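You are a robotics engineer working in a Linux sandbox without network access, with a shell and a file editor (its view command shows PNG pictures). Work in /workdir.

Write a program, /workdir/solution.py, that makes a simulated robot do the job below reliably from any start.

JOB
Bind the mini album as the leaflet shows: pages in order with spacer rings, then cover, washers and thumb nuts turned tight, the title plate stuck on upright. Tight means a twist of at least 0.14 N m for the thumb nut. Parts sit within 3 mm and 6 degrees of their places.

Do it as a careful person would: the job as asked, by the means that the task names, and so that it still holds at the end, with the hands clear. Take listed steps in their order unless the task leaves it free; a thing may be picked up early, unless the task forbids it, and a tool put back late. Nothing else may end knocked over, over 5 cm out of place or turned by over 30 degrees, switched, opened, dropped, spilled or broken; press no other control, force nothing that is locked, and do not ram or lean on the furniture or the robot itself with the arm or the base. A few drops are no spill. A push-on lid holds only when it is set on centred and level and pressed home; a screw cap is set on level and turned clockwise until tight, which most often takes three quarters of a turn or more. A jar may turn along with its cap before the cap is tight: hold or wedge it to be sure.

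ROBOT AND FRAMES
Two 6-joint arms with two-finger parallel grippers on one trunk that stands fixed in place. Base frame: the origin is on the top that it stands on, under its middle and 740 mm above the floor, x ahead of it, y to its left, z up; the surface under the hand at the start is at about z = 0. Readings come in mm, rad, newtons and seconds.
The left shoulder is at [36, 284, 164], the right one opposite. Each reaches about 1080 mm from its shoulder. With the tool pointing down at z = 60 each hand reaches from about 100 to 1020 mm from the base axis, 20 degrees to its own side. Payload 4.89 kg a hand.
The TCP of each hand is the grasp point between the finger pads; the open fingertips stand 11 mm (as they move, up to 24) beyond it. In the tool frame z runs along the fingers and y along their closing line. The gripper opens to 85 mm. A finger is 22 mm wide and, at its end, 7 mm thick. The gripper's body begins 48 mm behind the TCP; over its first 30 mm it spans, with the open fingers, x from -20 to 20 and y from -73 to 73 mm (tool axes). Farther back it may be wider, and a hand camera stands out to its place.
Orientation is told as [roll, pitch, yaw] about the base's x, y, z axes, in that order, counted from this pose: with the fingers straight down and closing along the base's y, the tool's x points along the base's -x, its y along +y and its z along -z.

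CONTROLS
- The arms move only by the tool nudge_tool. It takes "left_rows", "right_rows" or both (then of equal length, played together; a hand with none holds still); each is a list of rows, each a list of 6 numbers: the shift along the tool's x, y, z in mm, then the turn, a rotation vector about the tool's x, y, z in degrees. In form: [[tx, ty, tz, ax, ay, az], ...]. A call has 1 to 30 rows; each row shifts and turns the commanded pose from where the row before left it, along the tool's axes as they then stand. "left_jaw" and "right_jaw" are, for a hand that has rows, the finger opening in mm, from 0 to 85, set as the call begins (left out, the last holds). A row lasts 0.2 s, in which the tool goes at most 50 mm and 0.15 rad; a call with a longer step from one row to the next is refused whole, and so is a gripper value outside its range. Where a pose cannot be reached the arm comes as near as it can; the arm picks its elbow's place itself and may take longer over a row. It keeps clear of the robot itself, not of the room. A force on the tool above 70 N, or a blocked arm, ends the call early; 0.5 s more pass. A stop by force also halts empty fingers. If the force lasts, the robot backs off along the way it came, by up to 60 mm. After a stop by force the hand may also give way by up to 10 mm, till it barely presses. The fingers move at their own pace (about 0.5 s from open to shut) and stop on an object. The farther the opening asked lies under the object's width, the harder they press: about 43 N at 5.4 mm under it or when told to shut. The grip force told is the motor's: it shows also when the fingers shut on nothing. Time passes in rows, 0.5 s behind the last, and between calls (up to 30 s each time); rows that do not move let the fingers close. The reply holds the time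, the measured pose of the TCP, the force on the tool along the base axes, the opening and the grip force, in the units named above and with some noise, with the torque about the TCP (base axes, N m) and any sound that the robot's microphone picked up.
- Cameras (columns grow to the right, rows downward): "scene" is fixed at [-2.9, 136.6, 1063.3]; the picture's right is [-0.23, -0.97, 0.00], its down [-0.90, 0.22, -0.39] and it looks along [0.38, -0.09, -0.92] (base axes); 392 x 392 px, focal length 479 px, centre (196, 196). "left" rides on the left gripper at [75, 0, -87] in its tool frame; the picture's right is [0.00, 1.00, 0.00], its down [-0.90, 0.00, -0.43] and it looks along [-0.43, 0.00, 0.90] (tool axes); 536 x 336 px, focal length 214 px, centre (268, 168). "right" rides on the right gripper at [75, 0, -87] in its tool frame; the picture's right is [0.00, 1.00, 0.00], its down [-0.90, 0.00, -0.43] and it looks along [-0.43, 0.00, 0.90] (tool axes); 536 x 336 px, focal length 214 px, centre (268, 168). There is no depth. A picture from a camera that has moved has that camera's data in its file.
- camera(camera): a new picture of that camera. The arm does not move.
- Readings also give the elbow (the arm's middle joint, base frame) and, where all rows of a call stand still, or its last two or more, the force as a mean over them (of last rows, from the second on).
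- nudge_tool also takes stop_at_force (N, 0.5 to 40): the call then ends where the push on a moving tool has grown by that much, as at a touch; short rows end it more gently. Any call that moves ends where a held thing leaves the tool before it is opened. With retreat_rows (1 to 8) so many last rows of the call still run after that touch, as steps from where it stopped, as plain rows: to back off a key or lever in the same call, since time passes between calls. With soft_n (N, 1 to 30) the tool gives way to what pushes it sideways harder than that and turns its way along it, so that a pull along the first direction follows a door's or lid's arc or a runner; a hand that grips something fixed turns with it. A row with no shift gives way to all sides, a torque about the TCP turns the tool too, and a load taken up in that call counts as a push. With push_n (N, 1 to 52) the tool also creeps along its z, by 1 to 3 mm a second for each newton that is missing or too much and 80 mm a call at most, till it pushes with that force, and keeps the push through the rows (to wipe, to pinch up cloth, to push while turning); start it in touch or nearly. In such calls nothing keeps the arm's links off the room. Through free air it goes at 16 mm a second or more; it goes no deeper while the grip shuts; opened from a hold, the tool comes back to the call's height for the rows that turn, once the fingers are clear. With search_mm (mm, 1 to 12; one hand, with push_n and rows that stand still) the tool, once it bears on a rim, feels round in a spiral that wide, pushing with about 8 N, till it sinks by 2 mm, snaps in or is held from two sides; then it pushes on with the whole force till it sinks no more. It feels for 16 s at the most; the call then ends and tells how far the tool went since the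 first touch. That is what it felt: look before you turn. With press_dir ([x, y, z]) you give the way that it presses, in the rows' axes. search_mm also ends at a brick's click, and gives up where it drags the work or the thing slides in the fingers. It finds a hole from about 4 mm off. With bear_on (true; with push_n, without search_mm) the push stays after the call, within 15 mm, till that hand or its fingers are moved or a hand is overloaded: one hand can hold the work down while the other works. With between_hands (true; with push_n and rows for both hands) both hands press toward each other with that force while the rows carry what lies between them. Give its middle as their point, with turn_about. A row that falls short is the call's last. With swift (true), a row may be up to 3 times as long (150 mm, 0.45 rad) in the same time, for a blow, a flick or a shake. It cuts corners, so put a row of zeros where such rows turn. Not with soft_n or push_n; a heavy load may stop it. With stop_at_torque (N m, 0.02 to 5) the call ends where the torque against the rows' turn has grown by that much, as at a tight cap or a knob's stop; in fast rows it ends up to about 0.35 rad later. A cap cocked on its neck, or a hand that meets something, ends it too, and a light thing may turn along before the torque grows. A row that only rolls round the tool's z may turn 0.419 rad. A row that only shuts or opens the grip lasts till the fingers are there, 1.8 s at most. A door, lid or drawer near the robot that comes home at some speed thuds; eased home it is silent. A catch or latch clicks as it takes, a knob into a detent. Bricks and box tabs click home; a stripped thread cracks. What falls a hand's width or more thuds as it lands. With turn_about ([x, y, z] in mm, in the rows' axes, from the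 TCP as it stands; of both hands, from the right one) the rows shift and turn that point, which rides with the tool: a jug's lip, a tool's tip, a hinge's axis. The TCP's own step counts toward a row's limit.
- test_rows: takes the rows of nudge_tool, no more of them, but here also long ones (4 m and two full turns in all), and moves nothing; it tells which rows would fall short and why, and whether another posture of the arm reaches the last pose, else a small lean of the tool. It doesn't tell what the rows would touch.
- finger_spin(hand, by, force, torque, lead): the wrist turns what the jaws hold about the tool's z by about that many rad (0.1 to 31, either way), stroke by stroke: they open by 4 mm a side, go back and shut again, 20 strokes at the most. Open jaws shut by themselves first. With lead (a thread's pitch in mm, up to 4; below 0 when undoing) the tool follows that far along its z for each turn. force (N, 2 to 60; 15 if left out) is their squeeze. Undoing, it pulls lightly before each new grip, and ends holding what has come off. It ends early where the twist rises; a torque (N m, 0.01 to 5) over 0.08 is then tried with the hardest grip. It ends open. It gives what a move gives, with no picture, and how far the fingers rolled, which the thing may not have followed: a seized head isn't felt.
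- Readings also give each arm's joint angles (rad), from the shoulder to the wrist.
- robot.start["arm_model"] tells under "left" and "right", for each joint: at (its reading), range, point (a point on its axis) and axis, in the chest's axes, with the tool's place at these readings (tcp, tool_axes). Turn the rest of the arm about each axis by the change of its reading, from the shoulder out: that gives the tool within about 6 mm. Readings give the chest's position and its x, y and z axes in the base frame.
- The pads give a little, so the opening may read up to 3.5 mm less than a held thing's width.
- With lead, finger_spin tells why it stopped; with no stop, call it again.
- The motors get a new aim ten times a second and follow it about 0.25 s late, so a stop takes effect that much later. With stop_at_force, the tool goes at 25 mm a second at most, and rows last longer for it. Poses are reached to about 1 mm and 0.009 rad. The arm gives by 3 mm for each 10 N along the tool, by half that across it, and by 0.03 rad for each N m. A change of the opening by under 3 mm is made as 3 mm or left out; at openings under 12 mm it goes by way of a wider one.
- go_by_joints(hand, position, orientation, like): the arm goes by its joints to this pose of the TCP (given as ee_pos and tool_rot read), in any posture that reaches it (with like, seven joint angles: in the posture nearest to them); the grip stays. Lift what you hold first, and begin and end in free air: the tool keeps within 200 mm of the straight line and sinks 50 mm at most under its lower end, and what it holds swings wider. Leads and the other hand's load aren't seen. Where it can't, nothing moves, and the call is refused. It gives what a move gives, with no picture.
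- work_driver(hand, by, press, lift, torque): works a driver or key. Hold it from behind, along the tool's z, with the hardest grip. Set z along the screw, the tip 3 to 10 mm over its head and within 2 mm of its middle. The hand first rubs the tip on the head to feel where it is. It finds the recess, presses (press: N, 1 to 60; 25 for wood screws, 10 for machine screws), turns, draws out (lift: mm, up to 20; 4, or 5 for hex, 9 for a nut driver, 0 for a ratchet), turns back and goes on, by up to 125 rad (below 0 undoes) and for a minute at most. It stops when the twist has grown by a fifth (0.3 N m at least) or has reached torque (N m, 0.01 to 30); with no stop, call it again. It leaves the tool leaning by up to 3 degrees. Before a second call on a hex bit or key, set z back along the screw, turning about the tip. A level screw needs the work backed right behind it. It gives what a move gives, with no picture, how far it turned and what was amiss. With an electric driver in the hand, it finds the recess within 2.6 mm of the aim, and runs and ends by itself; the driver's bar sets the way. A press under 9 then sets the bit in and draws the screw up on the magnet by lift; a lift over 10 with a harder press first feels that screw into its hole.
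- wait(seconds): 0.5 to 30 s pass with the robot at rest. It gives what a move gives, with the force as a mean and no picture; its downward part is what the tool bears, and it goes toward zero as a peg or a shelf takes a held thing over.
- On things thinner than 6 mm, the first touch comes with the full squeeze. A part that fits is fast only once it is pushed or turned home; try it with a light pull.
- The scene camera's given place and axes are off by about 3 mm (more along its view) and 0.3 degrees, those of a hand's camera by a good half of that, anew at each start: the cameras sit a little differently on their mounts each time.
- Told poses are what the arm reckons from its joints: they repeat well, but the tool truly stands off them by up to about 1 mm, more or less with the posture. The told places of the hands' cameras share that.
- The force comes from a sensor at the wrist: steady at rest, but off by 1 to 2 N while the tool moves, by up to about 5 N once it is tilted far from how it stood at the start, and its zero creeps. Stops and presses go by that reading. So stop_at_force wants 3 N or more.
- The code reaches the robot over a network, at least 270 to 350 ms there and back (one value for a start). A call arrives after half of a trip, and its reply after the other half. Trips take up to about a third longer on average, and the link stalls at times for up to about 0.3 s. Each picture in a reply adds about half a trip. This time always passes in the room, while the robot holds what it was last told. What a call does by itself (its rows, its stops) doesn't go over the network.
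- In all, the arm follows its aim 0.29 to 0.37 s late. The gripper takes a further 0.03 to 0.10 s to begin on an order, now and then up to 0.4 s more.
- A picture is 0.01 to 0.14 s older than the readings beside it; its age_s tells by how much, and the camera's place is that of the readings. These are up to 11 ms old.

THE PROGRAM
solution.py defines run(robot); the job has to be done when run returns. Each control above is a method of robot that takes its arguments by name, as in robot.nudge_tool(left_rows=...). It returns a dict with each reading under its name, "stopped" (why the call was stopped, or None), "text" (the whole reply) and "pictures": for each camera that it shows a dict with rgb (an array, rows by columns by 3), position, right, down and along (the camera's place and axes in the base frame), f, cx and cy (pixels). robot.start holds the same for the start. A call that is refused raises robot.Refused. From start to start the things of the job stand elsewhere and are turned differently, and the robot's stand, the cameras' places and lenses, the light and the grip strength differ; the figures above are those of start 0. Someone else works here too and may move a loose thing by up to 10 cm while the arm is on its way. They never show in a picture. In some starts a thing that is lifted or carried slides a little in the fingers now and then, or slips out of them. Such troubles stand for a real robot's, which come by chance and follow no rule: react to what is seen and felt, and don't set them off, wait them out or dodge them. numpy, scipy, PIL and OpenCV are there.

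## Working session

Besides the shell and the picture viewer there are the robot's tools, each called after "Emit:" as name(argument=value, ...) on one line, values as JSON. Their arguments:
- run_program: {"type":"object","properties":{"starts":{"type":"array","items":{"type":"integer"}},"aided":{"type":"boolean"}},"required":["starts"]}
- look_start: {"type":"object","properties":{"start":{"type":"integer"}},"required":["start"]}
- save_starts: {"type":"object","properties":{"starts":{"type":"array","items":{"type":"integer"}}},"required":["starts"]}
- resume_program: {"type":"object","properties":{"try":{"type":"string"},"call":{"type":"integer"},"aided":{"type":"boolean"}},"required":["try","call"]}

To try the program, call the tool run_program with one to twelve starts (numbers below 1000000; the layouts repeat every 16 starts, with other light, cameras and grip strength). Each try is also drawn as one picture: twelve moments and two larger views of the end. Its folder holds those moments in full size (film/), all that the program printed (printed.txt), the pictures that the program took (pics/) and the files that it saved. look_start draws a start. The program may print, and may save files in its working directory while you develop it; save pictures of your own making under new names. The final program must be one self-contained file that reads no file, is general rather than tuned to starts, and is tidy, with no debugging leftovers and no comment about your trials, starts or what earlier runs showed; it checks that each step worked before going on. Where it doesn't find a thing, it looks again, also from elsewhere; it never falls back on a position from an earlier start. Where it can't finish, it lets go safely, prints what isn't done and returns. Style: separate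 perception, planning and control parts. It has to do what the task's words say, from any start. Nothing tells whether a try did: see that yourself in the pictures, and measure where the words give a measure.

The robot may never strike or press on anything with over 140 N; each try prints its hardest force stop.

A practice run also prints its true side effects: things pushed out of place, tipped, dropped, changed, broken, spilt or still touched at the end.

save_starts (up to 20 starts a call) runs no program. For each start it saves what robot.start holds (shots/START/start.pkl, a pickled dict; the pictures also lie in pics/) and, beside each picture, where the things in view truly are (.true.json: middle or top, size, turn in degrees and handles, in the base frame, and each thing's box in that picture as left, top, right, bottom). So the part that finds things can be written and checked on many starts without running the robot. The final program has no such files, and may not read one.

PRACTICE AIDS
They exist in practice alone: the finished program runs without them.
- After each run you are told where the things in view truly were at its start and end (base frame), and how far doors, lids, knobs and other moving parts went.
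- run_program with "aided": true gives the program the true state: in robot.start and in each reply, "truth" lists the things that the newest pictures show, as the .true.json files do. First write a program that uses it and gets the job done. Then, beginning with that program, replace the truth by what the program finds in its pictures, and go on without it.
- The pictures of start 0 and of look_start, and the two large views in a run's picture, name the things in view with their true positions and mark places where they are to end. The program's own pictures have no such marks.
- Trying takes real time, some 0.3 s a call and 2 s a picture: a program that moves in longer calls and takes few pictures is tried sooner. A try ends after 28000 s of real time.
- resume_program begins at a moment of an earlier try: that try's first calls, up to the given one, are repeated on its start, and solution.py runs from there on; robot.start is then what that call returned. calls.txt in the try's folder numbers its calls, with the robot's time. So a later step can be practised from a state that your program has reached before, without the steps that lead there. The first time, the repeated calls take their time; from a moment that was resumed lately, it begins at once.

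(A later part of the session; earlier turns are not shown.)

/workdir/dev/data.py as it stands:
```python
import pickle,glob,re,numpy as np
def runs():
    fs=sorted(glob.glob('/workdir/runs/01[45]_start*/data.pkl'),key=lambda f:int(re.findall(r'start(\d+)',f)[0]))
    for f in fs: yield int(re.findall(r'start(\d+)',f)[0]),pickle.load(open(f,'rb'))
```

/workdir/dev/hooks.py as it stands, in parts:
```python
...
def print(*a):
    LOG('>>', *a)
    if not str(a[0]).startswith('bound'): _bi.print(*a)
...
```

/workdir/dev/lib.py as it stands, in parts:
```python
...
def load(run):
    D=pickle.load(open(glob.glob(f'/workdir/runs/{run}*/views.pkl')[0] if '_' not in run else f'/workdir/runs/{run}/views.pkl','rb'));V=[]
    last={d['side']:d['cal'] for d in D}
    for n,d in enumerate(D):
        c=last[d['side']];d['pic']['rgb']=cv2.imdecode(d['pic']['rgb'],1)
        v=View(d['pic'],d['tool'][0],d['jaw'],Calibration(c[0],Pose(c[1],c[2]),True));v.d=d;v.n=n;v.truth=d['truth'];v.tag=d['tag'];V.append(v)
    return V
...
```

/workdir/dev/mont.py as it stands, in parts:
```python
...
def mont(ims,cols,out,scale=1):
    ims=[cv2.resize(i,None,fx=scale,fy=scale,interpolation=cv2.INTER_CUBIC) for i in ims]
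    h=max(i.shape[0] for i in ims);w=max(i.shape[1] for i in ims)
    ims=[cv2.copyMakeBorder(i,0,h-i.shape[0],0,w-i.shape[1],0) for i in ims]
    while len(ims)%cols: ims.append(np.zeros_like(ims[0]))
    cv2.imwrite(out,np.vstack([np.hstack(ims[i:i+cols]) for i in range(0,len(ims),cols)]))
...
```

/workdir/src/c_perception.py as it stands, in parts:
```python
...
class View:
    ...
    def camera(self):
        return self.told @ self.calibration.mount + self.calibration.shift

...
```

```bash
cd /workdir && cat src/f_job.py; cat dev/hooks.py; cat dev/lib.py; cat dev/lg.sh dev/show.py
```

```text
# ======================================================================================
# The job
# ======================================================================================

ATTEMPTS = 9


class Unfinished(Exception):
    """The job can't be taken any further."""


class Job:
    """Works through the leaflet with one arm at a time, while the other waits out of the way."""

    def __init__(self, robot):
        self.arm, self.other = Arm(robot, "left"), Arm(robot, "right")
        self.other_swing = 0
        self.sheet, *self.to_do = leaflet_steps()       # the uppermost flat part, and what is to come
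        self.nuts = [step for step in self.to_do if step.kind is NUT]
        self.layout = self.album = self.grasp = None

    def run(self):
        self.find_workplace()
        while self.to_do:
            step = self.to_do[0]
            self.bind(step)
            if step is self.nuts[-1]:
                self.check_nuts()
            self.to_do.pop(0)

    # -- the two arms

    def travel(self, goal, jaw=None):
        self.arm.move(*self.layout.route(self.arm.aim, goal), jaw=jaw)

    def swing_other(self, swing):
        if swing != self.other_swing:
            self.travel(self.layout.home)
            self.other.move(park_pose(self.other.side, swing))
            self.other_swing = swing

    def use_arm(self, side):
        if side != self.arm.side:
            self.swing_other(0)
            self.travel(self.layout.home)
            self.arm.move(park_pose(self.arm.side))
            self.arm, self.other = self.other, self.arm
            self.arm.move(self.layout.home + (40, 0, 80))
            if not self.arm.calibration.done:
                calibrate(self.look_from(survey_poses(self.layout.board, ALBUM_ORBIT)))
            self.measure_album()

    # -- looking

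    def look_from(self, poses):
        """Pictures from those of some poses high over the work that the arm can reach."""
        views = []
        for pose in poses:
            if self.arm.can_reach(pose):
                self.arm.move(pose, jaw=85)
                views.append(self.arm.look())
        return views

    def find_workplace(self):
        self.other.move(self.other.aim.at_height(400), park_pose(self.other.side))
        self.arm.move(self.arm.aim.at_height(max(self.arm.aim.p[2], 320)))
        views, board = [], None
        for pose in OVERVIEWS:
            if board is None:
                views += self.look_from([pose])
                board = find_board(views)
        if board is None:
            raise Unfinished("the board with the back cover isn't to be seen")
        views += self.look_from(survey_poses(board, SURVEY))
        if not calibrate(views):
            views += self.look_from(survey_poses(board, SECOND_SURVEY))
            calibrate(views)
        self.layout = Layout(refine_board(board, views))
        self.album = self.layout.back.pose @ self.sheet.seat.inv()
        self.take_stock(views, self.layout.board.p, 450)
        self.arm.move(self.layout.home)
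        self.measure_album()

    def missing_kinds(self):
        """Kinds of which fewer parts are known than are still to be bound."""
        return [kind for kind in LOOSE_KINDS
                if sum(p.kind is kind for p in self.layout.loose) < sum(s.kind is kind for s in self.to_do)]

    def take_stock(self, views, middle, half):
        """Add the missing parts that some views show around a point to the layout."""
        layout = self.layout
        for tilted in (False, True):
            found = find_parts(views, layout.board, self.missing_kinds(), middle, half, [layout.back, *layout.loose], tilted)
            for part in sorted(found, key=lambda p: -p.score - 0.2 * (surface_height(layout.board, p.middle) > 0)):
                if part.kind in self.missing_kinds():
                    layout.add([part])

    def search(self, poses, middle, half):
        self.swing_other(0)
        self.travel(self.layout.home)
        views = self.look_from(poses)
        self.arm.move(self.layout.home)
        self.take_stock(views, middle, half)

    def look_for(self, kind):
        """A loose part of a kind, the surest and nearest first; looks over the workplace again if none is known."""
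        for views in (None, SURVEY, SECOND_SURVEY):
            if views:
                self.use_arm("left")
                self.search(survey_poses(self.layout.board, views), self.layout.board.p, 480)
            parts = [p for p in self.layout.loose if p.kind is kind]
            if parts:
                return sorted(parts, key=lambda p: (not p.is_level, p.score < 0.7, apart(p.middle, self.album.p)))
        raise Unfinished(f"no loose {kind.name} is to be seen")

    def view_album(self):
        views = []
        for pose in sorted(album_poses(self.album, self.sheet.seat.p[2]), key=lambda p: apart(p.p, self.arm.aim.p)):
            self.travel(pose, jaw=70)
            views.append(self.arm.look())
        return views

    def fit_seated(self, step, views):
        """A part's sighting at its seat, or None if it isn't seen there."""
        seat = self.album.at_height(0) @ step.seat
        part = fit(step.kind, seat, views, (2, 2, 1, 0, 0, 2 * (not step.kind.is_round)), skip="hole")
        is_there = (is_sure(part, 0.5) and np.linalg.norm(part.pose.p - seat.p) < 2.5
                    and abs(wrap(part.pose.yaw - seat.yaw)) < 4)
        return part if is_there else None

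    def measure_album(self, views=None):
        """Measure where the posts stand from the uppermost flat part."""
        sheet = self.fit_seated(self.sheet, views or self.view_album())
        if sheet:
            self.album = sheet.pose @ self.sheet.seat.inv()

    def is_bound(self, step):
        views = self.view_album()
        part = self.fit_seated(step, views)
        if not part:
            views = self.look_from([look_pose(self.album(step.seat.p), 190, yaw) for yaw in (-50, 50)])
            part = self.fit_seated(step, views)
        if part and not step.kind.is_round and step.kind is not PLATE:
            self.sheet = step
        self.measure_album(views)
        return bool(part) and (step.kind is not PLATE or is_upright(part.pose, views))

    # -- fetching

    def reachable_grasp(self, grasps, step):
        """The first grasp that the working arm can look at, reach and bring to the album, with its look poses."""
        route = self.layout.route
        for grasp in grasps:
            over_album = (self.album @ step.seat @ grasp.hold.inv()).at_height(TRAVEL_HEIGHT)
            goal = over_album if grasp.suits_album else self.layout.home
            for is_cramped in (False, True):
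                far, near = grasp.look_poses(is_cramped)
                if crowding(far, grasp.opening, self.layout.fixtures) < 3 + 10 * is_cramped and self.arm.can_reach(
                        *route(self.arm.aim, far), near, grasp.pose, *route(grasp.pose, goal)):
                    return grasp, is_cramped
        return None

    def choose_grasp(self, step):
        """Choose a part, an arm and a grasp, and bring that arm into play."""
        parts = self.look_for(step.kind)
        plans = functools.lru_cache(functools.partial(plan_grasps, self.layout))
        turns = [(side, swing) for side in ("left", "right") for swing in (0, 45)]
        for side, swing in sorted(turns, key=lambda t: t != (self.arm.side, self.other_swing)):
            self.use_arm(side)
            self.swing_other(swing)
            for part in parts:
                choice = self.reachable_grasp(plans(part), step)
                if choice:
                    return choice
        self.layout.loose.remove(parts[0])
        raise Mishap("neither hand can get at it")

    def fetch(self, step):
        """Look closely at a part, pick it up and keep the grasp."""
        grasp, is_cramped = self.choose_grasp(step)
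        first_seen, views = grasp.part, []
        self.layout.loose.remove(first_seen)
        for n, spans in enumerate(((7, 5, 3, 2), (4, 3, 2, 2))):
            pose = grasp.look_poses(is_cramped)[n]
            self.arm.move(*([pose] if views else self.layout.route(self.arm.aim, pose)), jaw=grasp.opening)
            views.append(self.arm.look())
            grasp.part = fit_again(grasp.part, views, spans)
            if not is_sure(grasp.part) or apart(grasp.part.middle, first_seen.middle) > 6:
                self.search(search_poses(self.layout, first_seen.middle), first_seen.middle, 140)
                raise Mishap("it isn't where it was seen")
        if not grasp.part.is_level:
            grasp = next((g for g in plan_grasps(self.layout, grasp.part) if abs(g.yaw - grasp.yaw) < 30), grasp)
        self.grasp = grasp
        take(self.arm, grasp)

    def set_down(self):
        """Lay the held part down flat and note where."""
        grasp, kind = self.grasp, self.grasp.part.kind
        for pose in plan_set_downs(self.layout, grasp):
            above = pose + (0, 0, 20)
            if self.arm.can_reach(*self.layout.route(self.arm.aim, above), pose):
                self.travel(above)
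                self.arm.lower(pose.p[2] - (0.5 if kind is PLATE else 3), step=0.8)
                self.arm.move(self.arm.aim + (0, 0, 0.5))
                let_go(self.arm, kind)
                return
        raise Unfinished(f"there is no place to set down the {kind.name}")

    def recover(self):
        """Get the hand free after a mishap, and find the part that it was working with."""
        grasp = self.grasp
        if grasp is None:
            self.travel(self.layout.home)
            return
        if is_gripping(self.arm, grasp.part.kind):
            self.set_down()
        self.grasp, last_place = None, self.arm.aim.p
        self.search(search_poses(self.layout, last_place), last_place, 160)

    # -- binding

    def checked_hold(self):
        """Where the part sits in the fingers by a new picture."""
        kind, hold = self.grasp.part.kind, self.grasp.hold
        part = fit_in_hand(kind, hold, self.arm.look())
        if not is_gripping(self.arm, kind) or part.score < 0.4 or np.linalg.norm(part.pose.p - hold.p) > 1.8:
            raise Mishap("it has shifted in the fingers")
        return part.pose

    def put_on(self, step):
        """Carry the held part to the album and let it go on its seat."""
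        arm, kind, seat = self.arm, step.kind, self.album @ step.seat
        self.travel((seat @ self.grasp.hold.inv()).at_height(TRAVEL_HEIGHT))
        seated = seat @ self.checked_hold().inv()
        rise = seated.p[2] - step.seat.p[2]
        if kind is PLATE:
            arm.move(seated + (0, 0, 4))
            arm.lower(seated.p[2] - 0.7)
        else:
            find_studs(arm, seated, STUD_TOP + rise)
            if kind is NUT:
                arm.lower(SHAFT_TOP + rise, force=4)
            else:
                slide_down(arm, SHAFT_TOP + rise, seated.p[2])
        if not is_gripping(arm, kind):
            raise Mishap("it has left the fingers")
        self.grasp = None
        if kind is NUT:
            self.screw_down(step)
        let_go(arm, kind)
        if kind is PLATE:
            self.stick_on(step)

    def nut_pose(self, step):
        return tool(self.album(step.seat.p + (0, 0, NUT.grip_tips + tip_length(NUT.grip_width))), self.album.yaw)

    def screw_down(self, step):
        for _ in range(7):
            if self.arm.spin_nut(THREAD_PITCH):
                break
        self.tighten(step)

    def tighten(self, step):
        for _ in range(4):
            if twist_tight(self.arm, self.nut_pose(step)) > TIGHT_TWIST + 0.03:
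                return
        raise Unfinished(f"the {step} doesn't turn tight")

    def check_nuts(self):
        """Try both nuts again, since drawing one tight can slacken the other."""
        for step in self.nuts:
            self.travel(self.nut_pose(step), jaw=NUT.grip_width + JAW_ROOM)
            self.tighten(step)

    def stick_on(self, step):
        self.arm.set_jaw(0)
        for y in (0, 14, -14):
            top = self.album(step.seat.p + (0, y, PLATE.size[2] + tip_length(0)))
            press_on(self.arm, Pose(top, self.arm.aim.R))

    def bind(self, step):
        """Bring a part to its seat and see that it is there, mending mishaps on the way."""
        has_failed = False
        for _ in range(ATTEMPTS):
            try:
                if has_failed:
                    self.recover()
                self.fetch(step)
                if not self.grasp.suits_album:
                    raise Mishap("it has to be laid down and taken anew")
                self.put_on(step)
                if self.is_bound(step):
                    print(f"bound: {step}")
                    return
                raise Mishap("it isn't seen on its seat")
            except Mishap as mishap:
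                print(f"{step}: {mishap}")
                has_failed = True
        raise Unfinished(f"the {step} couldn't be bound")

    def withdraw(self):
        """Let go of whatever is held and take the hand clear of the work."""
        if self.layout:
            if self.grasp and is_gripping(self.arm, self.grasp.part.kind):
                self.set_down()
            self.travel(self.layout.home + (0, 0, 100), jaw=60)


def run(robot):
    job = Job(robot)
    for stage in (job.run, job.withdraw):
        try:
            stage()
        except (Unfinished, Mishap, robot.Refused) as reason:
            print(f"Stopped: {reason}")
    print("Not done: " + "; ".join(map(str, job.to_do)) if job.to_do else "The album is bound.")


# ---- development hooks ----
import pickle as _pk, builtins as _bi, traceback as _tb, time as _time
np.set_printoptions(suppress=True, linewidth=250, precision=2)
_f = open('log.txt', 'w'); _D = []; _J = {}
def LOG(*a): _bi.print(f"[{_J.get('t',0):6.1f}]", *a, file=_f, flush=True)
def print(*a):
    LOG('>>', *a)
    if not str(a[0]).startswith('bound'): _bi.print(*a)
def _extra(o): return [l[:110] for l in o['text'].split('\n') if not l.startswith(('time_s', 'left', 'right', 'chest', 'hardest', 'stops so'))]
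def _state(a): return f"{a.side[0]} p{a.pose.p} aim{a.aim.p} yaw {a.pose.yaw:.1f} F{a.reading('ft_force')} Tz {a.reading('torque')[2]} w {a.opening} g {a.reading('grip_force')}"
def _wrap(owner, name, after):
    old = getattr(owner, name) if owner else globals()[name]
    def new(*a, **k):
        r = old(*a, **k); after(r, *a, **k); return r
    setattr(owner, name, new) if owner else globals().__setitem__(name, new)
def _look(self):
    o = self.robot.camera(camera=self.side); p = o['pictures'][self.side]
    v = View(p, self.pose.p, self.opening, self.calibration); v.truth = o.get('truth', []); v.n = len(_D)
    c = self.calibration
    _D.append(dict(side=self.side, pic=p, truth=v.truth, jaw=self.opening, tool=(self.pose.p, self.pose.R), t=_J.get('t'), cal=(c.shift, c.mount.p, c.mount.R), tag=_tb.extract_stack()[-2].name))
    if c.done and np.abs(v.tcp - v.tool.p).max() > 0.8: LOG('shift', v.n, v.tcp - v.tool.p)
    return v
Arm.look = _look
def _played(r, a, rows, jaw=None, **k):
    _J['t'] = a.reply['time_s']; e = [l for l in _extra(a.reply) if 'as much' not in l]
    if e: LOG('   text', _state(a), e)
_wrap(Arm, 'play', _played)
_wrap(Arm, 'lower', lambda r, a, z, **k: r and LOG(f'   touch to {z:.1f}', _state(a)))
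_wrap(Arm, 'push', lambda r, a, rows, f: LOG(f'   push {f}', _state(a)))
_wrap(Arm, 'spin_nut', lambda r, a, p: LOG('   spin', _state(a), _extra(a.reply)))
_wrap(None, 'take', lambda r, a, g: LOG('   took', g.part.kind.name, f'shift {g.shift}', _state(a), 'want', g.pose.p))
_wrap(None, 'calibrate', lambda r, V: LOG('calibrate', r, len(V), V[0].calibration.shift, V[0].calibration.mount.p, np.degrees(spin_vector(V[0].calibration.mount.R))))
def _true(V, p):
    T = [t for v in V[-1:] for t in v.truth if np.linalg.norm(np.array(t['centre']) - p) < 9]
    return [(t['name'][-4:], t['centre'], t['yaw'], t['tilt']) for t in T]
def _s(s): return f"{s.kind.name} {s.middle} yaw {s.pose.yaw:.1f} tilt {s.pose.tilt:.0f} { {k: round(v, 2) for k, v in sorted(s.shares.items())} } seen {s.seen:.1f}"
_wrap(None, 'fit_again', lambda r, p, V, *a: LOG(f'   again #{V[-1].n}', _s(r), 'moved', r.middle - p.middle, _true(V, r.middle)))
def _inhand(r, k, h, v):
    _D[v.n]['hold'] = (k.name, h.p, h.R)
    LOG(f'   inhand #{v.n}', k.name, r.pose.p - h.p, f'{np.degrees(spin_vector(h.R.T @ r.pose.R))[2]:.2f}', {k: round(v, 2) for k, v in r.shares.items()}, f'{r.seen:.2f}', (v.tool @ r.pose)((0, 0, k.size[2] / 2)), _true([v], (v.tool @ h).p))
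_wrap(None, 'fit_in_hand', _inhand)
_fit = fit
def fit(kind, guess, views, slack, spans=(4, 3, 2, 2), skip=""):
    r = _fit(kind, guess, views, slack, spans, skip)
    if skip:
        LOG(f'   seated #{views[-1].n}', _s(r), 'off', r.pose.p - guess.p, _true(views, r.middle))
        _D[views[-1].n].setdefault('seated', []).append((kind.name, guess.p, guess.R))
    return r
_wrap(Job, 'take_stock', lambda r, j, *a: LOG('stock', [(p.kind.name[-4:], *map(int, p.middle), round(p.score, 2), int(p.pose.tilt)) for p in j.layout.loose], 'missing', [k.name for k in j.missing_kinds()]))
_tt = twist_tight
def twist_tight(arm, pose):
    tw = []; op = arm.play
    def play(rows, *a, **k):
        r = op(rows, *a, **k); tw.append((round(arm.pose.yaw), arm.reading('torque')[2])); return r
    arm.play = play
    try: r = _tt(arm, pose)
    finally: del arm.play
    LOG('   twist', round(r, 3), tw); return r
_run = run
def run(robot):
    try: _run(robot)
    except Exception:
        LOG(_tb.format_exc()); raise
    finally:
        for d in _D: d['pic'] = dict(d['pic'], rgb=cv2.imencode('.png', np.uint8(d['pic']['rgb']))[1])
        _pk.dump(_D, open('views.pkl', 'wb')); LOG('end, cpu', _time.process_time())
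import glob,sys,time
sys.path.insert(0,'/workdir/dev')
for f in sorted(glob.glob('/workdir/src/[a-z]_*.py')): exec(compile(open(f).read(),f,'exec'))
from data import *
from mont import mont
np.set_printoptions(suppress=True,linewidth=200,precision=2)
def views(d,side,cal=None):
    cal=cal or Calibration();V=[]
    for x in d['D']:
        if x['side']==side:
            v=View(x['pic'],x['tool'][0],x['jaw'],cal);v.tag=x['tag'];v.truth=x['truth'];V.append(v)
    return V
def iscal(v): return isinstance(v.tag,str) and v.tag[:3] in('cal','ove')
def calviews(s,d,side):
    sh,p,R=pickle.load(open('/workdir/dev/cal.pkl','rb'))[s,side]
    return views(d,side,Calibration(sh,Pose(p,R),True))
def patch(v,pose,hx,hy,res):
    xs=hx-(np.arange(int(2*hx/res))+.5)*res;ys=hy-(np.arange(int(2*hy/res))+.5)*res
    X,Y=np.meshgrid(xs,ys,indexing='ij');uv=v.project(pose(np.stack([X,Y,0*X],-1)))
    return v.sample(v.rgb,uv,cv2.INTER_CUBIC),v.sample(v.free,uv,cv2.INTER_NEAREST)>0

def kind_of(t,B):
    n=t['name']
    if 'page' in n:
        r=np.array(t['centre'][:2])-B[:2]
        return PAGES[int(np.argmin([apart(r,q) for q in((15,-255),(-90,255),(115,255),(-90,-255))]))]
    return {'spacer ring':RING,'thumb nut':NUT,'flower washer':WASHER,'album front cover':COVER,'title plate':PLATE}.get(n)
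def true_pose(t): return flat((*t['centre'][:2],t['foot_top_z'][0]))
def pairs(V):
    return [(a,b) for a,b in zip(V,V[1:]) if a.tag[0]=='c1' and b.tag[0]=='c2']

def load(run):
    D=pickle.load(open(glob.glob(f'/workdir/runs/{run}*/views.pkl')[0] if '_' not in run else f'/workdir/runs/{run}/views.pkl','rb'));V=[]
    last={d['side']:d['cal'] for d in D}
    for n,d in enumerate(D):
        c=last[d['side']];d['pic']['rgb']=cv2.imdecode(d['pic']['rgb'],1)
        v=View(d['pic'],d['tool'][0],d['jaw'],Calibration(c[0],Pose(c[1],c[2]),True));v.d=d;v.n=n;v.truth=d['truth'];v.tag=d['tag'];V.append(v)
    return V
def overlay(v,kind,pose,scale=2,col=(255,0,0),im=None):
    if im is None: im=cv2.resize(v.rgb,None,fx=scale,fy=scale,interpolation=cv2.INTER_CUBIC)[...,::-1].copy()
    for e in kind.edges_seen_from(pose.inv()(v.camera.p)):
        q=(v.project(pose(e['point']))+0.5)*scale-0.5;cv2.circle(im,tuple(int(round(k)) for k in q),1,col,-1)
    return im
KIND={k.name:k for k in LOOSE_KINDS+[BACK]}
#!/bin/bash
# lg.sh run from to [width]
awk -v a=$2 -v b=$3 '{t=substr($0,2,6)+0; if(t>=a&&t<=b)print}' /workdir/runs/$1/log.txt | grep -v -E "shift [0-9]+ \[| \['hardest press" | sed -E "s/aim\[[^]]*\] //; s/ +/ /g; s/'//g; s/; the commanded pose.*//" | cut -c1-${4:-190}
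exec(open('/workdir/dev/lib.py').read())
V=load(sys.argv[1]);ims=[]
for n in sys.argv[2:]:
    v=V[int(n)];im=v.rgb[...,::-1].copy();cv2.putText(im,f"{n} {v.tag} {v.d['t']}",(4,14),0,0.5,(255,255,255),1);ims.append(im)
mont(ims,2 if len(ims)<5 else 3,'/workdir/view/show.png',1.0 if len(ims)>4 else 1.3)
```

```bash
cd /workdir && ls runs runs/016_start2 && cat runs/016_start2/printed.txt | head -60; dev/lg.sh 016_start2 640 1040 200 | head -120
```

```text
runs:
002_start0
003_start0
004_start0
005_start0
006_start0
007_start0
008_start0
009_start0
010_start0
011_start0
012_start0
012_start13
012_start4
013_start0
013_start1
013_start13
013_start4
014_start13
014_start2
015_start1
015_start10
015_start11
015_start12
015_start14
015_start15
015_start18
015_start3
015_start5
015_start6
015_start7
015_start9
016_start0
016_start2

runs/016_start2:
calls.txt
film
film.png
log.txt
pics
printed.txt
solution.py
views.pkl
purple page at 44 mm: the right arm stopped: stopped in row 13 (right hand): the arm was blocked; the commanded pose is now the measured one
spacer ring on the left post at 47 mm: the fingers didn't close on it
spacer ring on the left post at 47 mm: the left arm stopped: it fell short
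spacer ring on the left post at 47 mm: the fingers didn't close on it
spacer ring on the left post at 47 mm: it has shifted in the fingers
washer on the left post at 59 mm: the fingers didn't close on it
washer on the left post at 59 mm: it stuck on the posts
washer on the left post at 59 mm: it stuck on the posts
washer on the left post at 59 mm: the fingers didn't close on it
washer on the left post at 59 mm: it has shifted in the fingers
washer on the left post at 59 mm: it has shifted in the fingers
washer on the left post at 59 mm: the left arm stopped: stopped in row 3 (left hand): the held thing left the tool; the commanded pose is now the measured one
washer on the left post at 59 mm: it stuck on the posts
washer on the left post at 59 mm: the fingers didn't close on it
Stopped: the washer on the left post at 59 mm couldn't be bound
Not done: washer on the left post at 59 mm; washer on the right post at 59 mm; thumb nut on the left post at 62 mm; thumb nut on the right post at 62 mm; title plate at 59 mm
[ 641.0] touch to 69.6 l p[313.7 84.6 73. ] yaw -90.2 F[-0.2, -0.2, 0.7] Tz 0.02 w 24.0 g 31.7
[ 650.4] seated #95 purple page [319.56 84.46 50.1 ] yaw -0.1 tilt 0 {outline: 0.91, photo: 1.0} seen 1.7 off [ 0.01 -0.71 0.2 ] [(page, [319.0, 85.0, 50.0], -90.0, 0)]
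[ 650.4] seated #95 purple page [319.56 84.46 50.1 ] yaw -0.1 tilt 0 {outline: 0.91, photo: 1.0} seen 1.7 off [ 0.01 -0.71 0.2 ] [(page, [319.0, 85.0, 50.0], -90.0, 0)]
[ 650.4] >> bound: purple page at 44 mm
[ 654.5] again #96 spacer ring [ 55.78 157.7 4.14] yaw -0.0 tilt 0 {hole: 1.0, rim: 1.0} seen 1.0 moved [-0.07 0.4 -0.2 ] [(ring, [56.0, 158.0, 4.0], 90.0, 0)]
[ 656.6] again #97 spacer ring [ 55.81 157.75 3.97] yaw -0.0 tilt 0 {hole: 1.0, rim: 0.92} seen 2.0 moved [ 0.04 0.06 -0.17] [(ring, [56.0, 158.0, 4.0], 90.0, 0)]
[ 665.0] >> spacer ring on the left post at 47 mm: the fingers didnt close on it
[ 694.8] >> spacer ring on the left post at 47 mm: the left arm stopped: it fell short
[ 720.8] again #104 spacer ring [ 149.1 -203.6 12.32] yaw -0.0 tilt 0 {hole: 1.0, rim: 0.91} seen 1.3 moved [ 0.08 0.56 -0.13] [(ring, [150.0, -204.0, 12.0], -109.0, 0)]
[ 723.0] again #105 spacer ring [ 149.11 -203.71 11.99] yaw -0.0 tilt 0 {hole: 1.0, rim: 0.93} seen 2.6 moved [ 0.01 -0.1 -0.33] [(ring, [150.0, -204.0, 12.0], -109.0, 0)]
[ 731.5] >> spacer ring on the left post at 47 mm: the fingers didnt close on it
[ 746.1] stock [(late, 318, 338, 18, 0.99, 0), ( nut, 396, 122, 12, 0.95, 0), (sher, 408, -40, 17, 0.92, 0), ( nut, 392, 247, 13, 0.92, 0), (over, 419, -170, 17, 0.91, 0), (sher, 409, 209, 16, 0.87, 0
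[ 766.5] again #108 spacer ring [ 130.2 -240.73 2.65] yaw 0.0 tilt 0 {hole: 1.0, rim: 1.0} seen 1.0 moved [ 0.13 0.38 -0.02] [(ring, [132.0, -241.0, 4.0], -28.0, 0)]
[ 768.7] again #109 spacer ring [ 130.18 -240.67 2.87] yaw -0.0 tilt 0 {hole: 1.0, rim: 1.0} seen 2.0 moved [-0.02 0.06 0.22] [(ring, [132.0, -241.0, 4.0], -28.0, 0)]
[ 775.1] took spacer ring shift 1.5 l p[ 128.8 -242.4 25.7] yaw -150.1 F[0.3, -3.1, 0.2] Tz -0.03 w 15.6 g 31.9 want [ 128.88 -241.42 25.8 ]
[ 781.2] inhand #110 spacer ring [-2.8 -0.01 -0. ] -0.00 {rim: 0.94, hole: 1.0} 0.64 [341.75 126.05 98.17] [(ring, [342.0, 126.0, 100.0], 122.0, 1)]
[ 781.2] >> spacer ring on the left post at 47 mm: it has shifted in the fingers
[ 831.5] stock [(late, 318, 338, 18, 0.99, 0), ( nut, 396, 122, 12, 0.95, 0), (sher, 408, -40, 17, 0.92, 0), ( nut, 392, 247, 13, 0.92, 0), (over, 419, -170, 17, 0.91, 0), (sher, 409, 209, 16, 0.87, 0
[ 834.2] again #118 spacer ring [236.43 74.76 11.67] yaw 0.0 tilt 0 {hole: 1.0, rim: 1.0} seen 1.0 moved [-0.04 0.48 -0.08] [(ring, [237.0, 75.0, 12.0], 122.0, 0)]
[ 836.4] again #119 spacer ring [236.44 74.48 11.57] yaw 0.0 tilt 0 {hole: 1.0, rim: 1.0} seen 2.0 moved [ 0.01 -0.28 -0.09] [(ring, [237.0, 75.0, 12.0], 122.0, 0)]
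[ 843.0] took spacer ring shift 1.5 l p[238.1 74.6 33.9] yaw -0.0 F[-0.6, -0.6, -0.1] Tz 0.0 w 15.6 g 31.3 want [237.94 74.48 34.07]
[ 845.3] inhand #120 spacer ring [-0.41 -0.19 0. ] 0.00 {rim: 0.82, hole: 1.0} 0.66 [338.76 126.3 99.44] [(ring, [339.0, 127.0, 100.0], 121.0, 2)]
[ 850.6] touch to 95.2 l p[340.1 126.2 96.8] yaw -0.0 F[-0.5, -0.7, 0.7] Tz 0.01 w 15.6 g 31.4
[ 855.4] touch to 95.2 l p[341.4 126.2 97. ] yaw -0.0 F[-0.3, -0.5, 0.3] Tz 0.0 w 15.6 g 31.8
[ 860.5] touch to 95.2 l p[340. 127.7 95.5] yaw -0.0 F[0.0, -0.5, -0.7] Tz 0.0 w 15.6 g 31.0
[ 865.6] touch to 95.2 l p[338.8 127.6 96.9] yaw 0.0 F[-0.5, 0.0, -0.1] Tz 0.0 w 15.6 g 31.8
[ 870.6] touch to 95.2 l p[338.5 126.4 96.9] yaw 0.0 F[-0.9, -0.7, -0.1] Tz 0.0 w 15.6 g 31.9
[ 875.0] touch to 95.2 l p[339.3 125.7 96.9] yaw -0.4 F[-0.6, -0.1, 0.1] Tz -0.01 w 15.6 g 31.7
[ 879.8] touch to 95.2 l p[340.4 125.3 96.8] yaw -0.4 F[-0.2, 0.3, 0.4] Tz -0.01 w 15.6 g 31.9
[ 886.1] touch to 91.7 l p[341.8 128.1 96.3] yaw -0.4 F[-0.2, -0.1, 0.1] Tz -0.01 w 15.6 g 32.0
[ 888.0] touch to 86.2 l p[341.8 128.1 96.2] yaw -0.4 F[-0.3, -0.4, 0.0] Tz -0.01 w 15.6 g 32.0
[ 893.0] push 2.5 l p[342. 127.8 84.8] yaw -0.4 F[-1.1, -0.5, 0.7] Tz 0.0 w 15.6 g 31.7
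[ 897.3] touch to 70.0 l p[341.9 127.9 73. ] yaw -0.4 F[-0.6, -0.3, -0.4] Tz 0.02 w 15.6 g 31.9
[ 904.8] seated #122 spacer ring [339.97 127.65 51.33] yaw -0.1 tilt 0 {rim: 0.97} seen 1.5 off [1.32 1.23 0.03] [(ring, [341.0, 128.0, 52.0], 120.0, 0)]
[ 904.8] seated #122 purple page [320.55 85.49 50.11] yaw -0.6 tilt 0 {outline: 0.9, photo: 1.0} seen 1.7 off [0.99 1.02 0.21] [(page, [320.0, 86.0, 50.0], -90.0, 0)]
[ 904.8] >> bound: spacer ring on the left post at 47 mm
[ 908.4] again #123 spacer ring [115.03 82.41 4.18] yaw 0.0 tilt 0 {hole: 1.0, rim: 0.88} seen 1.0 moved [-0.29 0.29 -0.14] [(ring, [116.0, 83.0, 4.0], 92.0, 0)]
[ 910.5] again #124 spacer ring [115.07 82.41 3.62] yaw 0.0 tilt 0 {hole: 1.0, rim: 0.94} seen 2.0 moved [ 0.03 0. -0.56] [(ring, [116.0, 83.0, 4.0], 92.0, 0)]
[ 917.0] took spacer ring shift 1.5 l p[117.4 82.2 26.4] yaw 0.0 F[-0.4, -0.8, -0.2] Tz 0.01 w 15.6 g 31.0 want [116.57 82.41 26.12]
[ 920.0] inhand #125 spacer ring [ 0.33 -0.08 0. ] -0.00 {rim: 1.0, hole: 1.0} 0.64 [338.77 43.16 99.86] [(ring, [339.0, 44.0, 100.0], 92.0, 0)]
[ 925.6] touch to 95.2 l p[340.9 43.3 96.4] yaw -0.6 F[-1.0, -0.3, 0.0] Tz 0.01 w 15.6 g 31.6
[ 930.3] touch to 95.2 l p[343.1 43.4 97.2] yaw -0.6 F[-0.7, -0.4, -0.1] Tz -0.01 w 15.6 g 32.2
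[ 939.3] touch to 86.2 l p[341.7 44.4 89.3] yaw -0.6 F[-0.6, 0.5, 0.4] Tz 0.02 w 15.6 g 30.8
[ 944.3] push 2.5 l p[341.9 44.7 89.2] yaw -0.6 F[-1.3, 0.0, 1.9] Tz 0.01 w 15.6 g 31.3
[ 946.1] touch to 86.2 l p[341.9 44.6 89.3] yaw -0.6 F[-0.9, 0.0, -0.4] Tz 0.01 w 15.6 g 32.3
[ 951.1] push 2.5 l p[341.7 44.8 84.6] yaw -0.6 F[-0.9, 0.6, -0.3] Tz 0.02 w 15.6 g 32.3
[ 955.7] touch to 70.0 l p[341.6 44.8 73.2] yaw -0.6 F[-0.1, -0.5, 0.4] Tz 0.02 w 15.6 g 32.2
[ 962.8] seated #127 spacer ring [339.52 44.54 51.4 ] yaw -0.6 tilt 0 {rim: 0.97} seen 1.5 off [0.38 1.24 0.1 ] [(ring, [340.0, 45.0, 52.0], 91.0, 0)]
[ 962.8] seated #127 purple page [320.75 86.36 50.03] yaw -0.2 tilt 0 {outline: 0.86, photo: 1.0} seen 1.7 off [0.2 0.88 0.13] [(page, [320.0, 87.0, 50.0], -90.0, 0)]
[ 962.8] >> bound: spacer ring on the right post at 47 mm
[ 967.5] again #128 cover [ 418.28 -168.95 17.34] yaw -0.3 tilt 0 {frame: 1.0, outline: 1.0} seen 1.0 moved [-1.15 1.47 -0.11] [(over, [419.0, -168.0, 18.0], -90.0, 0)]
[ 969.7] again #129 cover [ 418.23 -168.89 17.39] yaw -0.3 tilt 0 {frame: 1.0, outline: 1.0} seen 2.0 moved [-0.05 0.06 0.04] [(over, [419.0, -168.0, 18.0], -90.0, 0)]
[ 976.0] took cover shift 0 l p[ 419.2 -168.8 32.2] yaw -90.2 F[-0.1, -0.2, 0.9] Tz 0.02 w 56.8 g 17.9 want [ 418.23 -168.89 32.44]
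[ 979.0] inhand #130 cover [-0.42 0.04 -0. ] -0.12 {outline: 0.96, frame: 1.0} 0.93 [320.63 86.19 105.87] [(over, [321.0, 87.0, 107.0], -90.0, 1)]
[ 993.0] touch to 68.2 l p[320.4 86.5 71.1] yaw -90.2 F[-0.5, -0.2, 1.2] Tz 0.01 w 56.8 g 18.4
[1002.5] seated #132 cover [320.36 86.41 56.73] yaw -0.3 tilt 0 {frame: 1.0, outline: 0.97} seen 2.0 off [ 0.1 0.05 -0.32] [(page, [320.0, 87.0, 50.0], -90.0, 0), (over, [321.0, 87.0, 57.0], -90.0, 0)
[1002.5] seated #132 cover [320.36 86.41 56.73] yaw -0.3 tilt 0 {frame: 1.0, outline: 0.97} seen 2.0 off [ 0.1 0.05 -0.32] [(page, [320.0, 87.0, 50.0], -90.0, 0), (over, [321.0, 87.0, 57.0], -90.0, 0)
[1002.5] >> bound: cover at 55 mm
[1005.8] again #133 washer [409.46 210.95 17.05] yaw 0.0 tilt 0 {hole: 1.0, rim: 0.94} seen 1.0 moved [0.29 1.32 0.15] [(sher, [410.0, 212.0, 18.0], -90.0, 0)]
[1008.0] again #134 washer [409.38 210.95 17.58] yaw 0.0 tilt 0 {hole: 1.0, rim: 0.89} seen 2.0 moved [-0.08 0. 0.53] [(sher, [410.0, 212.0, 18.0], -90.0, 0)]
[1016.2] >> washer on the left post at 59 mm: the fingers didnt close on it
```

```bash
cd /workdir && head -3 runs/016_start2/calls.txt | cut -c1-250; awk '{print}' runs/016_start2/calls.txt | grep -n -E " (65[0-9]|66[0-9]|72[0-9]|73[0-2])\.[0-9]" | cut -c1-220 | head -40
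```

```text
1 2.9 s nudge_tool
2 4.4 s nudge_tool
3 4.7 s test_rows
387:387 650.4 s nudge_tool
388:388 650.7 s camera
389:389 651.6 s test_rows
390:390 654.5 s nudge_tool
391:391 654.8 s camera
392:392 656.6 s nudge_tool
393:393 657.0 s camera
394:394 658.6 s nudge_tool
395:395 661.3 s nudge_tool
396:396 663.1 s nudge_tool
397:397 665.0 s nudge_tool
398:398 668.0 s nudge_tool
399:399 668.4 s test_rows
478:478 720.8 s nudge_tool
479:479 721.1 s camera
480:480 723.0 s nudge_tool
481:481 723.3 s camera
482:482 724.9 s nudge_tool
483:483 727.8 s nudge_tool
484:484 729.6 s nudge_tool
485:485 731.5 s nudge_tool
```

```bash
cd /workdir && cat > /tmp/a.py <<'E'
exec(open('/workdir/dev/lib.py').read())
V=load('016_start2')
for v in V[90:150]:
    T={}
    for t in v.truth:
        if 'board' in t['name'] or 'post' in t['name'] or 'back' in t['name']: T.setdefault(t['name'][-8:],[]).append((t['centre'],t['yaw']))
    print(v.n,v.d['t'],v.tag,T)
print([t['name'] for t in V[0].truth])
E
python /tmp/a.py | cut -c1-260 | awk 'NR%2==1'
```

```text
90 605.5 look_from {}
92 615.8 fetch {}
94 648.2 view_album {}
96 654.5 fetch {}
98 671.6 look_from {}
100 678.6 look_from {}
102 686.4 look_from {}
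104 720.8 fetch {}
106 739.4 look_from {}
108 766.5 fetch {}
110 781.2 checked_hold {}
112 809.8 look_from {}
114 816.4 look_from {}
116 823.0 look_from {}
118 834.2 fetch {}
120 845.3 checked_hold {}
122 904.8 view_album {}
124 910.5 fetch {}
126 960.6 view_album {}
128 967.5 fetch {}
130 979.0 checked_hold {}
132 1002.5 view_album {}
134 1008.0 fetch {}
136 1025.7 look_from {}
138 1032.7 look_from {}
140 1039.7 look_from {}
142 1049.9 fetch {}
144 1134.4 look_from {}
146 1141.4 look_from {}
148 1147.6 look_from {}
['album page', 'spacer ring', 'spacer ring', 'album page', 'spacer ring', 'album page', 'spacer ring', 'spacer ring', 'album page', 'spacer ring', 'spacer ring', 'album front cover', 'title plate', 'flower washer', 'flower washer', 'thumb nut']
```

```bash
cd /workdir && cat > solution.py <<'E'
import numpy as np
def st(r,tag): print(tag, r['time_s'], r['left_ee_pos'], r['left_ft_force'], r['left_gripper_width'], r['left_grip_force'], r.get('stopped'), [l for l in r['text'].split('\n') if not l.startswith(('time_s','left','right','chest'))])
def run(robot):
    st(robot.start,'start')
    r=robot.wait(seconds=0.5); st(r,'wait')
    r=robot.nudge_tool(left_rows=[[0]*6]*3,left_jaw=0); st(r,'close')
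    r=robot.wait(seconds=0.5); st(r,'wait')
    r=robot.wait(seconds=1); st(r,'wait')
    robot.camera(camera='left')
E
```

```text
(no output)
```

Emit:
resume_program(try="016_start2", call=395, aided=true)

```text
start 2: the program ran to its end; ended at 668 s after 5 calls; force stops 0; side effects: none; picture: runs/017_start2/film.png
truly, at the start (base frame, mm): album page middle [320.0, -170.0, 21.0], turned -90.0 degrees; spacer ring middle [208.0, -84.0, 12.0], turned 87.0 degrees; spacer ring middle [217.0, 39.0, 12.0], turned -77.0 degrees; album page middle [215.0, 340.0, 21.0], turned -90.0 degrees; spacer ring middle [142.0, 93.0, 12.0], turned 106.0 degrees; album page middle [420.0, 340.0, 21.0], turned -90.0 degrees; spacer ring middle [360.0, -8.0, 12.0], turned 126.0 degrees; spacer ring middle [56.0, 158.0, 4.0], turned 90.0 degrees; album page middle [215.0, -170.0, 21.0], turned -90.0 degrees; spacer ring middle [309.0, 286.0, 12.0], turned -108.0 degrees; spacer ring middle [215.0, 170.0, 12.0], turned -32.0 degrees; album front cover middle [421.0, -170.0, 18.0], turned -90.0 degrees; title plate middle [320.0, 340.0, 19.0], turned -90.0 degrees; flower washer middle [410.0, 210.0, 18.0], turned -90.0 degrees; flower washer middle [410.0, -40.0, 18.0], turned -90.0 degrees; thumb nut middle [393.0, 248.0, 14.0], turned -95.0 degrees
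truly, at the end (base frame, mm): album page middle [319.0, 86.0, 17.0], turned -89.0 degrees; album page middle [319.0, 86.0, 28.0], turned -90.0 degrees; album page middle [319.0, 85.0, 39.0], turned -90.0 degrees; spacer ring middle [116.0, 83.0, 4.0], turned 92.0 degrees; album page middle [319.0, 85.0, 50.0], turned -90.0 degrees; album front cover middle [421.0, -170.0, 18.0], turned -90.0 degrees; title plate middle [320.0, 340.0, 19.0], turned -90.0 degrees; flower washer middle [410.0, 210.0, 18.0], turned -90.0 degrees; flower washer middle [410.0, -40.0, 18.0], turned -90.0 degrees; thumb nut middle [393.0, 248.0, 14.0], turned -95.0 degrees; thumb nut middle [397.0, 123.0, 14.0], turned -84.0 degrees; album project board middle [305.0, 85.0, 8.0], turned -90.0 degrees; album back cover middle [320.0, 85.0, 40.0], turned -90.0 degrees
start 661.3 [57.4, 157.1, 26.3] [-0.4, -0.7, -0.7] 26.8 0.1 None ['hardest press of base, trunk or arm so far: 48 N', 'stops so far: 1']
wait 662.6 [57.4, 157.0, 26.2] [-0.6, -0.8, -0.7] 26.8 0.1 None ['hardest press of base, trunk or arm so far: 48 N', 'stops so far: 1']
close 664.5 [57.4, 157.0, 26.2] [-0.5, -0.6, -0.6] 0.0 25.9 None ['hardest press of base, trunk or arm so far: 48 N', 'stops so far: 1']
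wait 665.8 [57.4, 157.0, 26.2] [-0.8, -0.8, -0.7] 0.0 26.2 None ['hardest press of base, trunk or arm so far: 48 N', 'stops so far: 1']
wait 667.6 [57.4, 157.0, 26.2] [-0.7, -0.9, -0.8] 0.0 26.4 None ['hardest press of base, trunk or arm so far: 48 N', 'stops so far: 1']
```

```bash
cd /workdir && ls runs/017_start2/pics | tail -3; python - <<'E'
exec(open('/workdir/dev/lib.py').read())
V=load('016_start2')
ims=[V[n].rgb[...,::-1].copy() for n in (96,97,98)]
import glob
ims.append(cv2.imread(sorted(glob.glob('/workdir/runs/017_start2/pics/*left.png'))[-1]))
mont(ims,2,'/workdir/view/show.png',1.3)
for n in (96,97,98,99,100,101,102,103): print(n,[(t['centre'],t['tilt']) for t in V[n].truth if 'ring' in t['name']])
E
```

```text
446_left.json
446_left.png
96 [([339.0, 44.0, 41.0], 0), ([339.0, 43.0, 19.0], 0), ([339.0, 44.0, 30.0], 0), ([339.0, 127.0, 19.0], 0), ([56.0, 158.0, 4.0], 0), ([339.0, 128.0, 41.0], 0), ([339.0, 128.0, 30.0], 0)]
97 [([339.0, 44.0, 41.0], 0), ([339.0, 43.0, 19.0], 0), ([339.0, 44.0, 30.0], 0), ([339.0, 127.0, 19.0], 0), ([56.0, 158.0, 4.0], 0), ([339.0, 128.0, 41.0], 0), ([339.0, 128.0, 30.0], 0)]
98 [([339.0, 44.0, 41.0], 0), ([339.0, 43.0, 19.0], 0), ([339.0, 44.0, 30.0], 0), ([150.0, -204.0, 12.0], 0), ([339.0, 127.0, 19.0], 0), ([116.0, 83.0, 4.0], 0), ([339.0, 128.0, 41.0], 0), ([339.0, 128.0, 30.0], 0)]
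99 [([339.0, 44.0, 41.0], 0), ([339.0, 43.0, 19.0], 0), ([339.0, 44.0, 30.0], 0), ([339.0, 127.0, 19.0], 0), ([116.0, 83.0, 4.0], 0), ([339.0, 128.0, 41.0], 0), ([339.0, 128.0, 30.0], 0)]
100 [([339.0, 44.0, 41.0], 0), ([339.0, 43.0, 19.0], 0), ([339.0, 44.0, 30.0], 0), ([150.0, -204.0, 12.0], 0), ([339.0, 127.0, 19.0], 0), ([116.0, 83.0, 4.0], 0), ([339.0, 128.0, 41.0], 0), ([339.0, 128.0, 30.0], 0)]
101 [([339.0, 44.0, 41.0], 0), ([339.0, 43.0, 19.0], 0), ([339.0, 44.0, 30.0], 0), ([339.0, 127.0, 19.0], 0), ([116.0, 83.0, 4.0], 0), ([339.0, 128.0, 41.0], 0), ([339.0, 128.0, 30.0], 0)]
102 [([339.0, 44.0, 41.0], 0), ([339.0, 43.0, 19.0], 0), ([339.0, 44.0, 30.0], 0), ([339.0, 127.0, 19.0], 0), ([116.0, 83.0, 4.0], 0), ([339.0, 128.0, 41.0], 0), ([339.0, 128.0, 30.0], 0)]
103 [([339.0, 44.0, 41.0], 0), ([339.0, 43.0, 19.0], 0), ([339.0, 44.0, 30.0], 0), ([339.0, 127.0, 19.0], 0), ([116.0, 83.0, 4.0], 0), ([339.0, 128.0, 41.0], 0), ([339.0, 128.0, 30.0], 0)]
```

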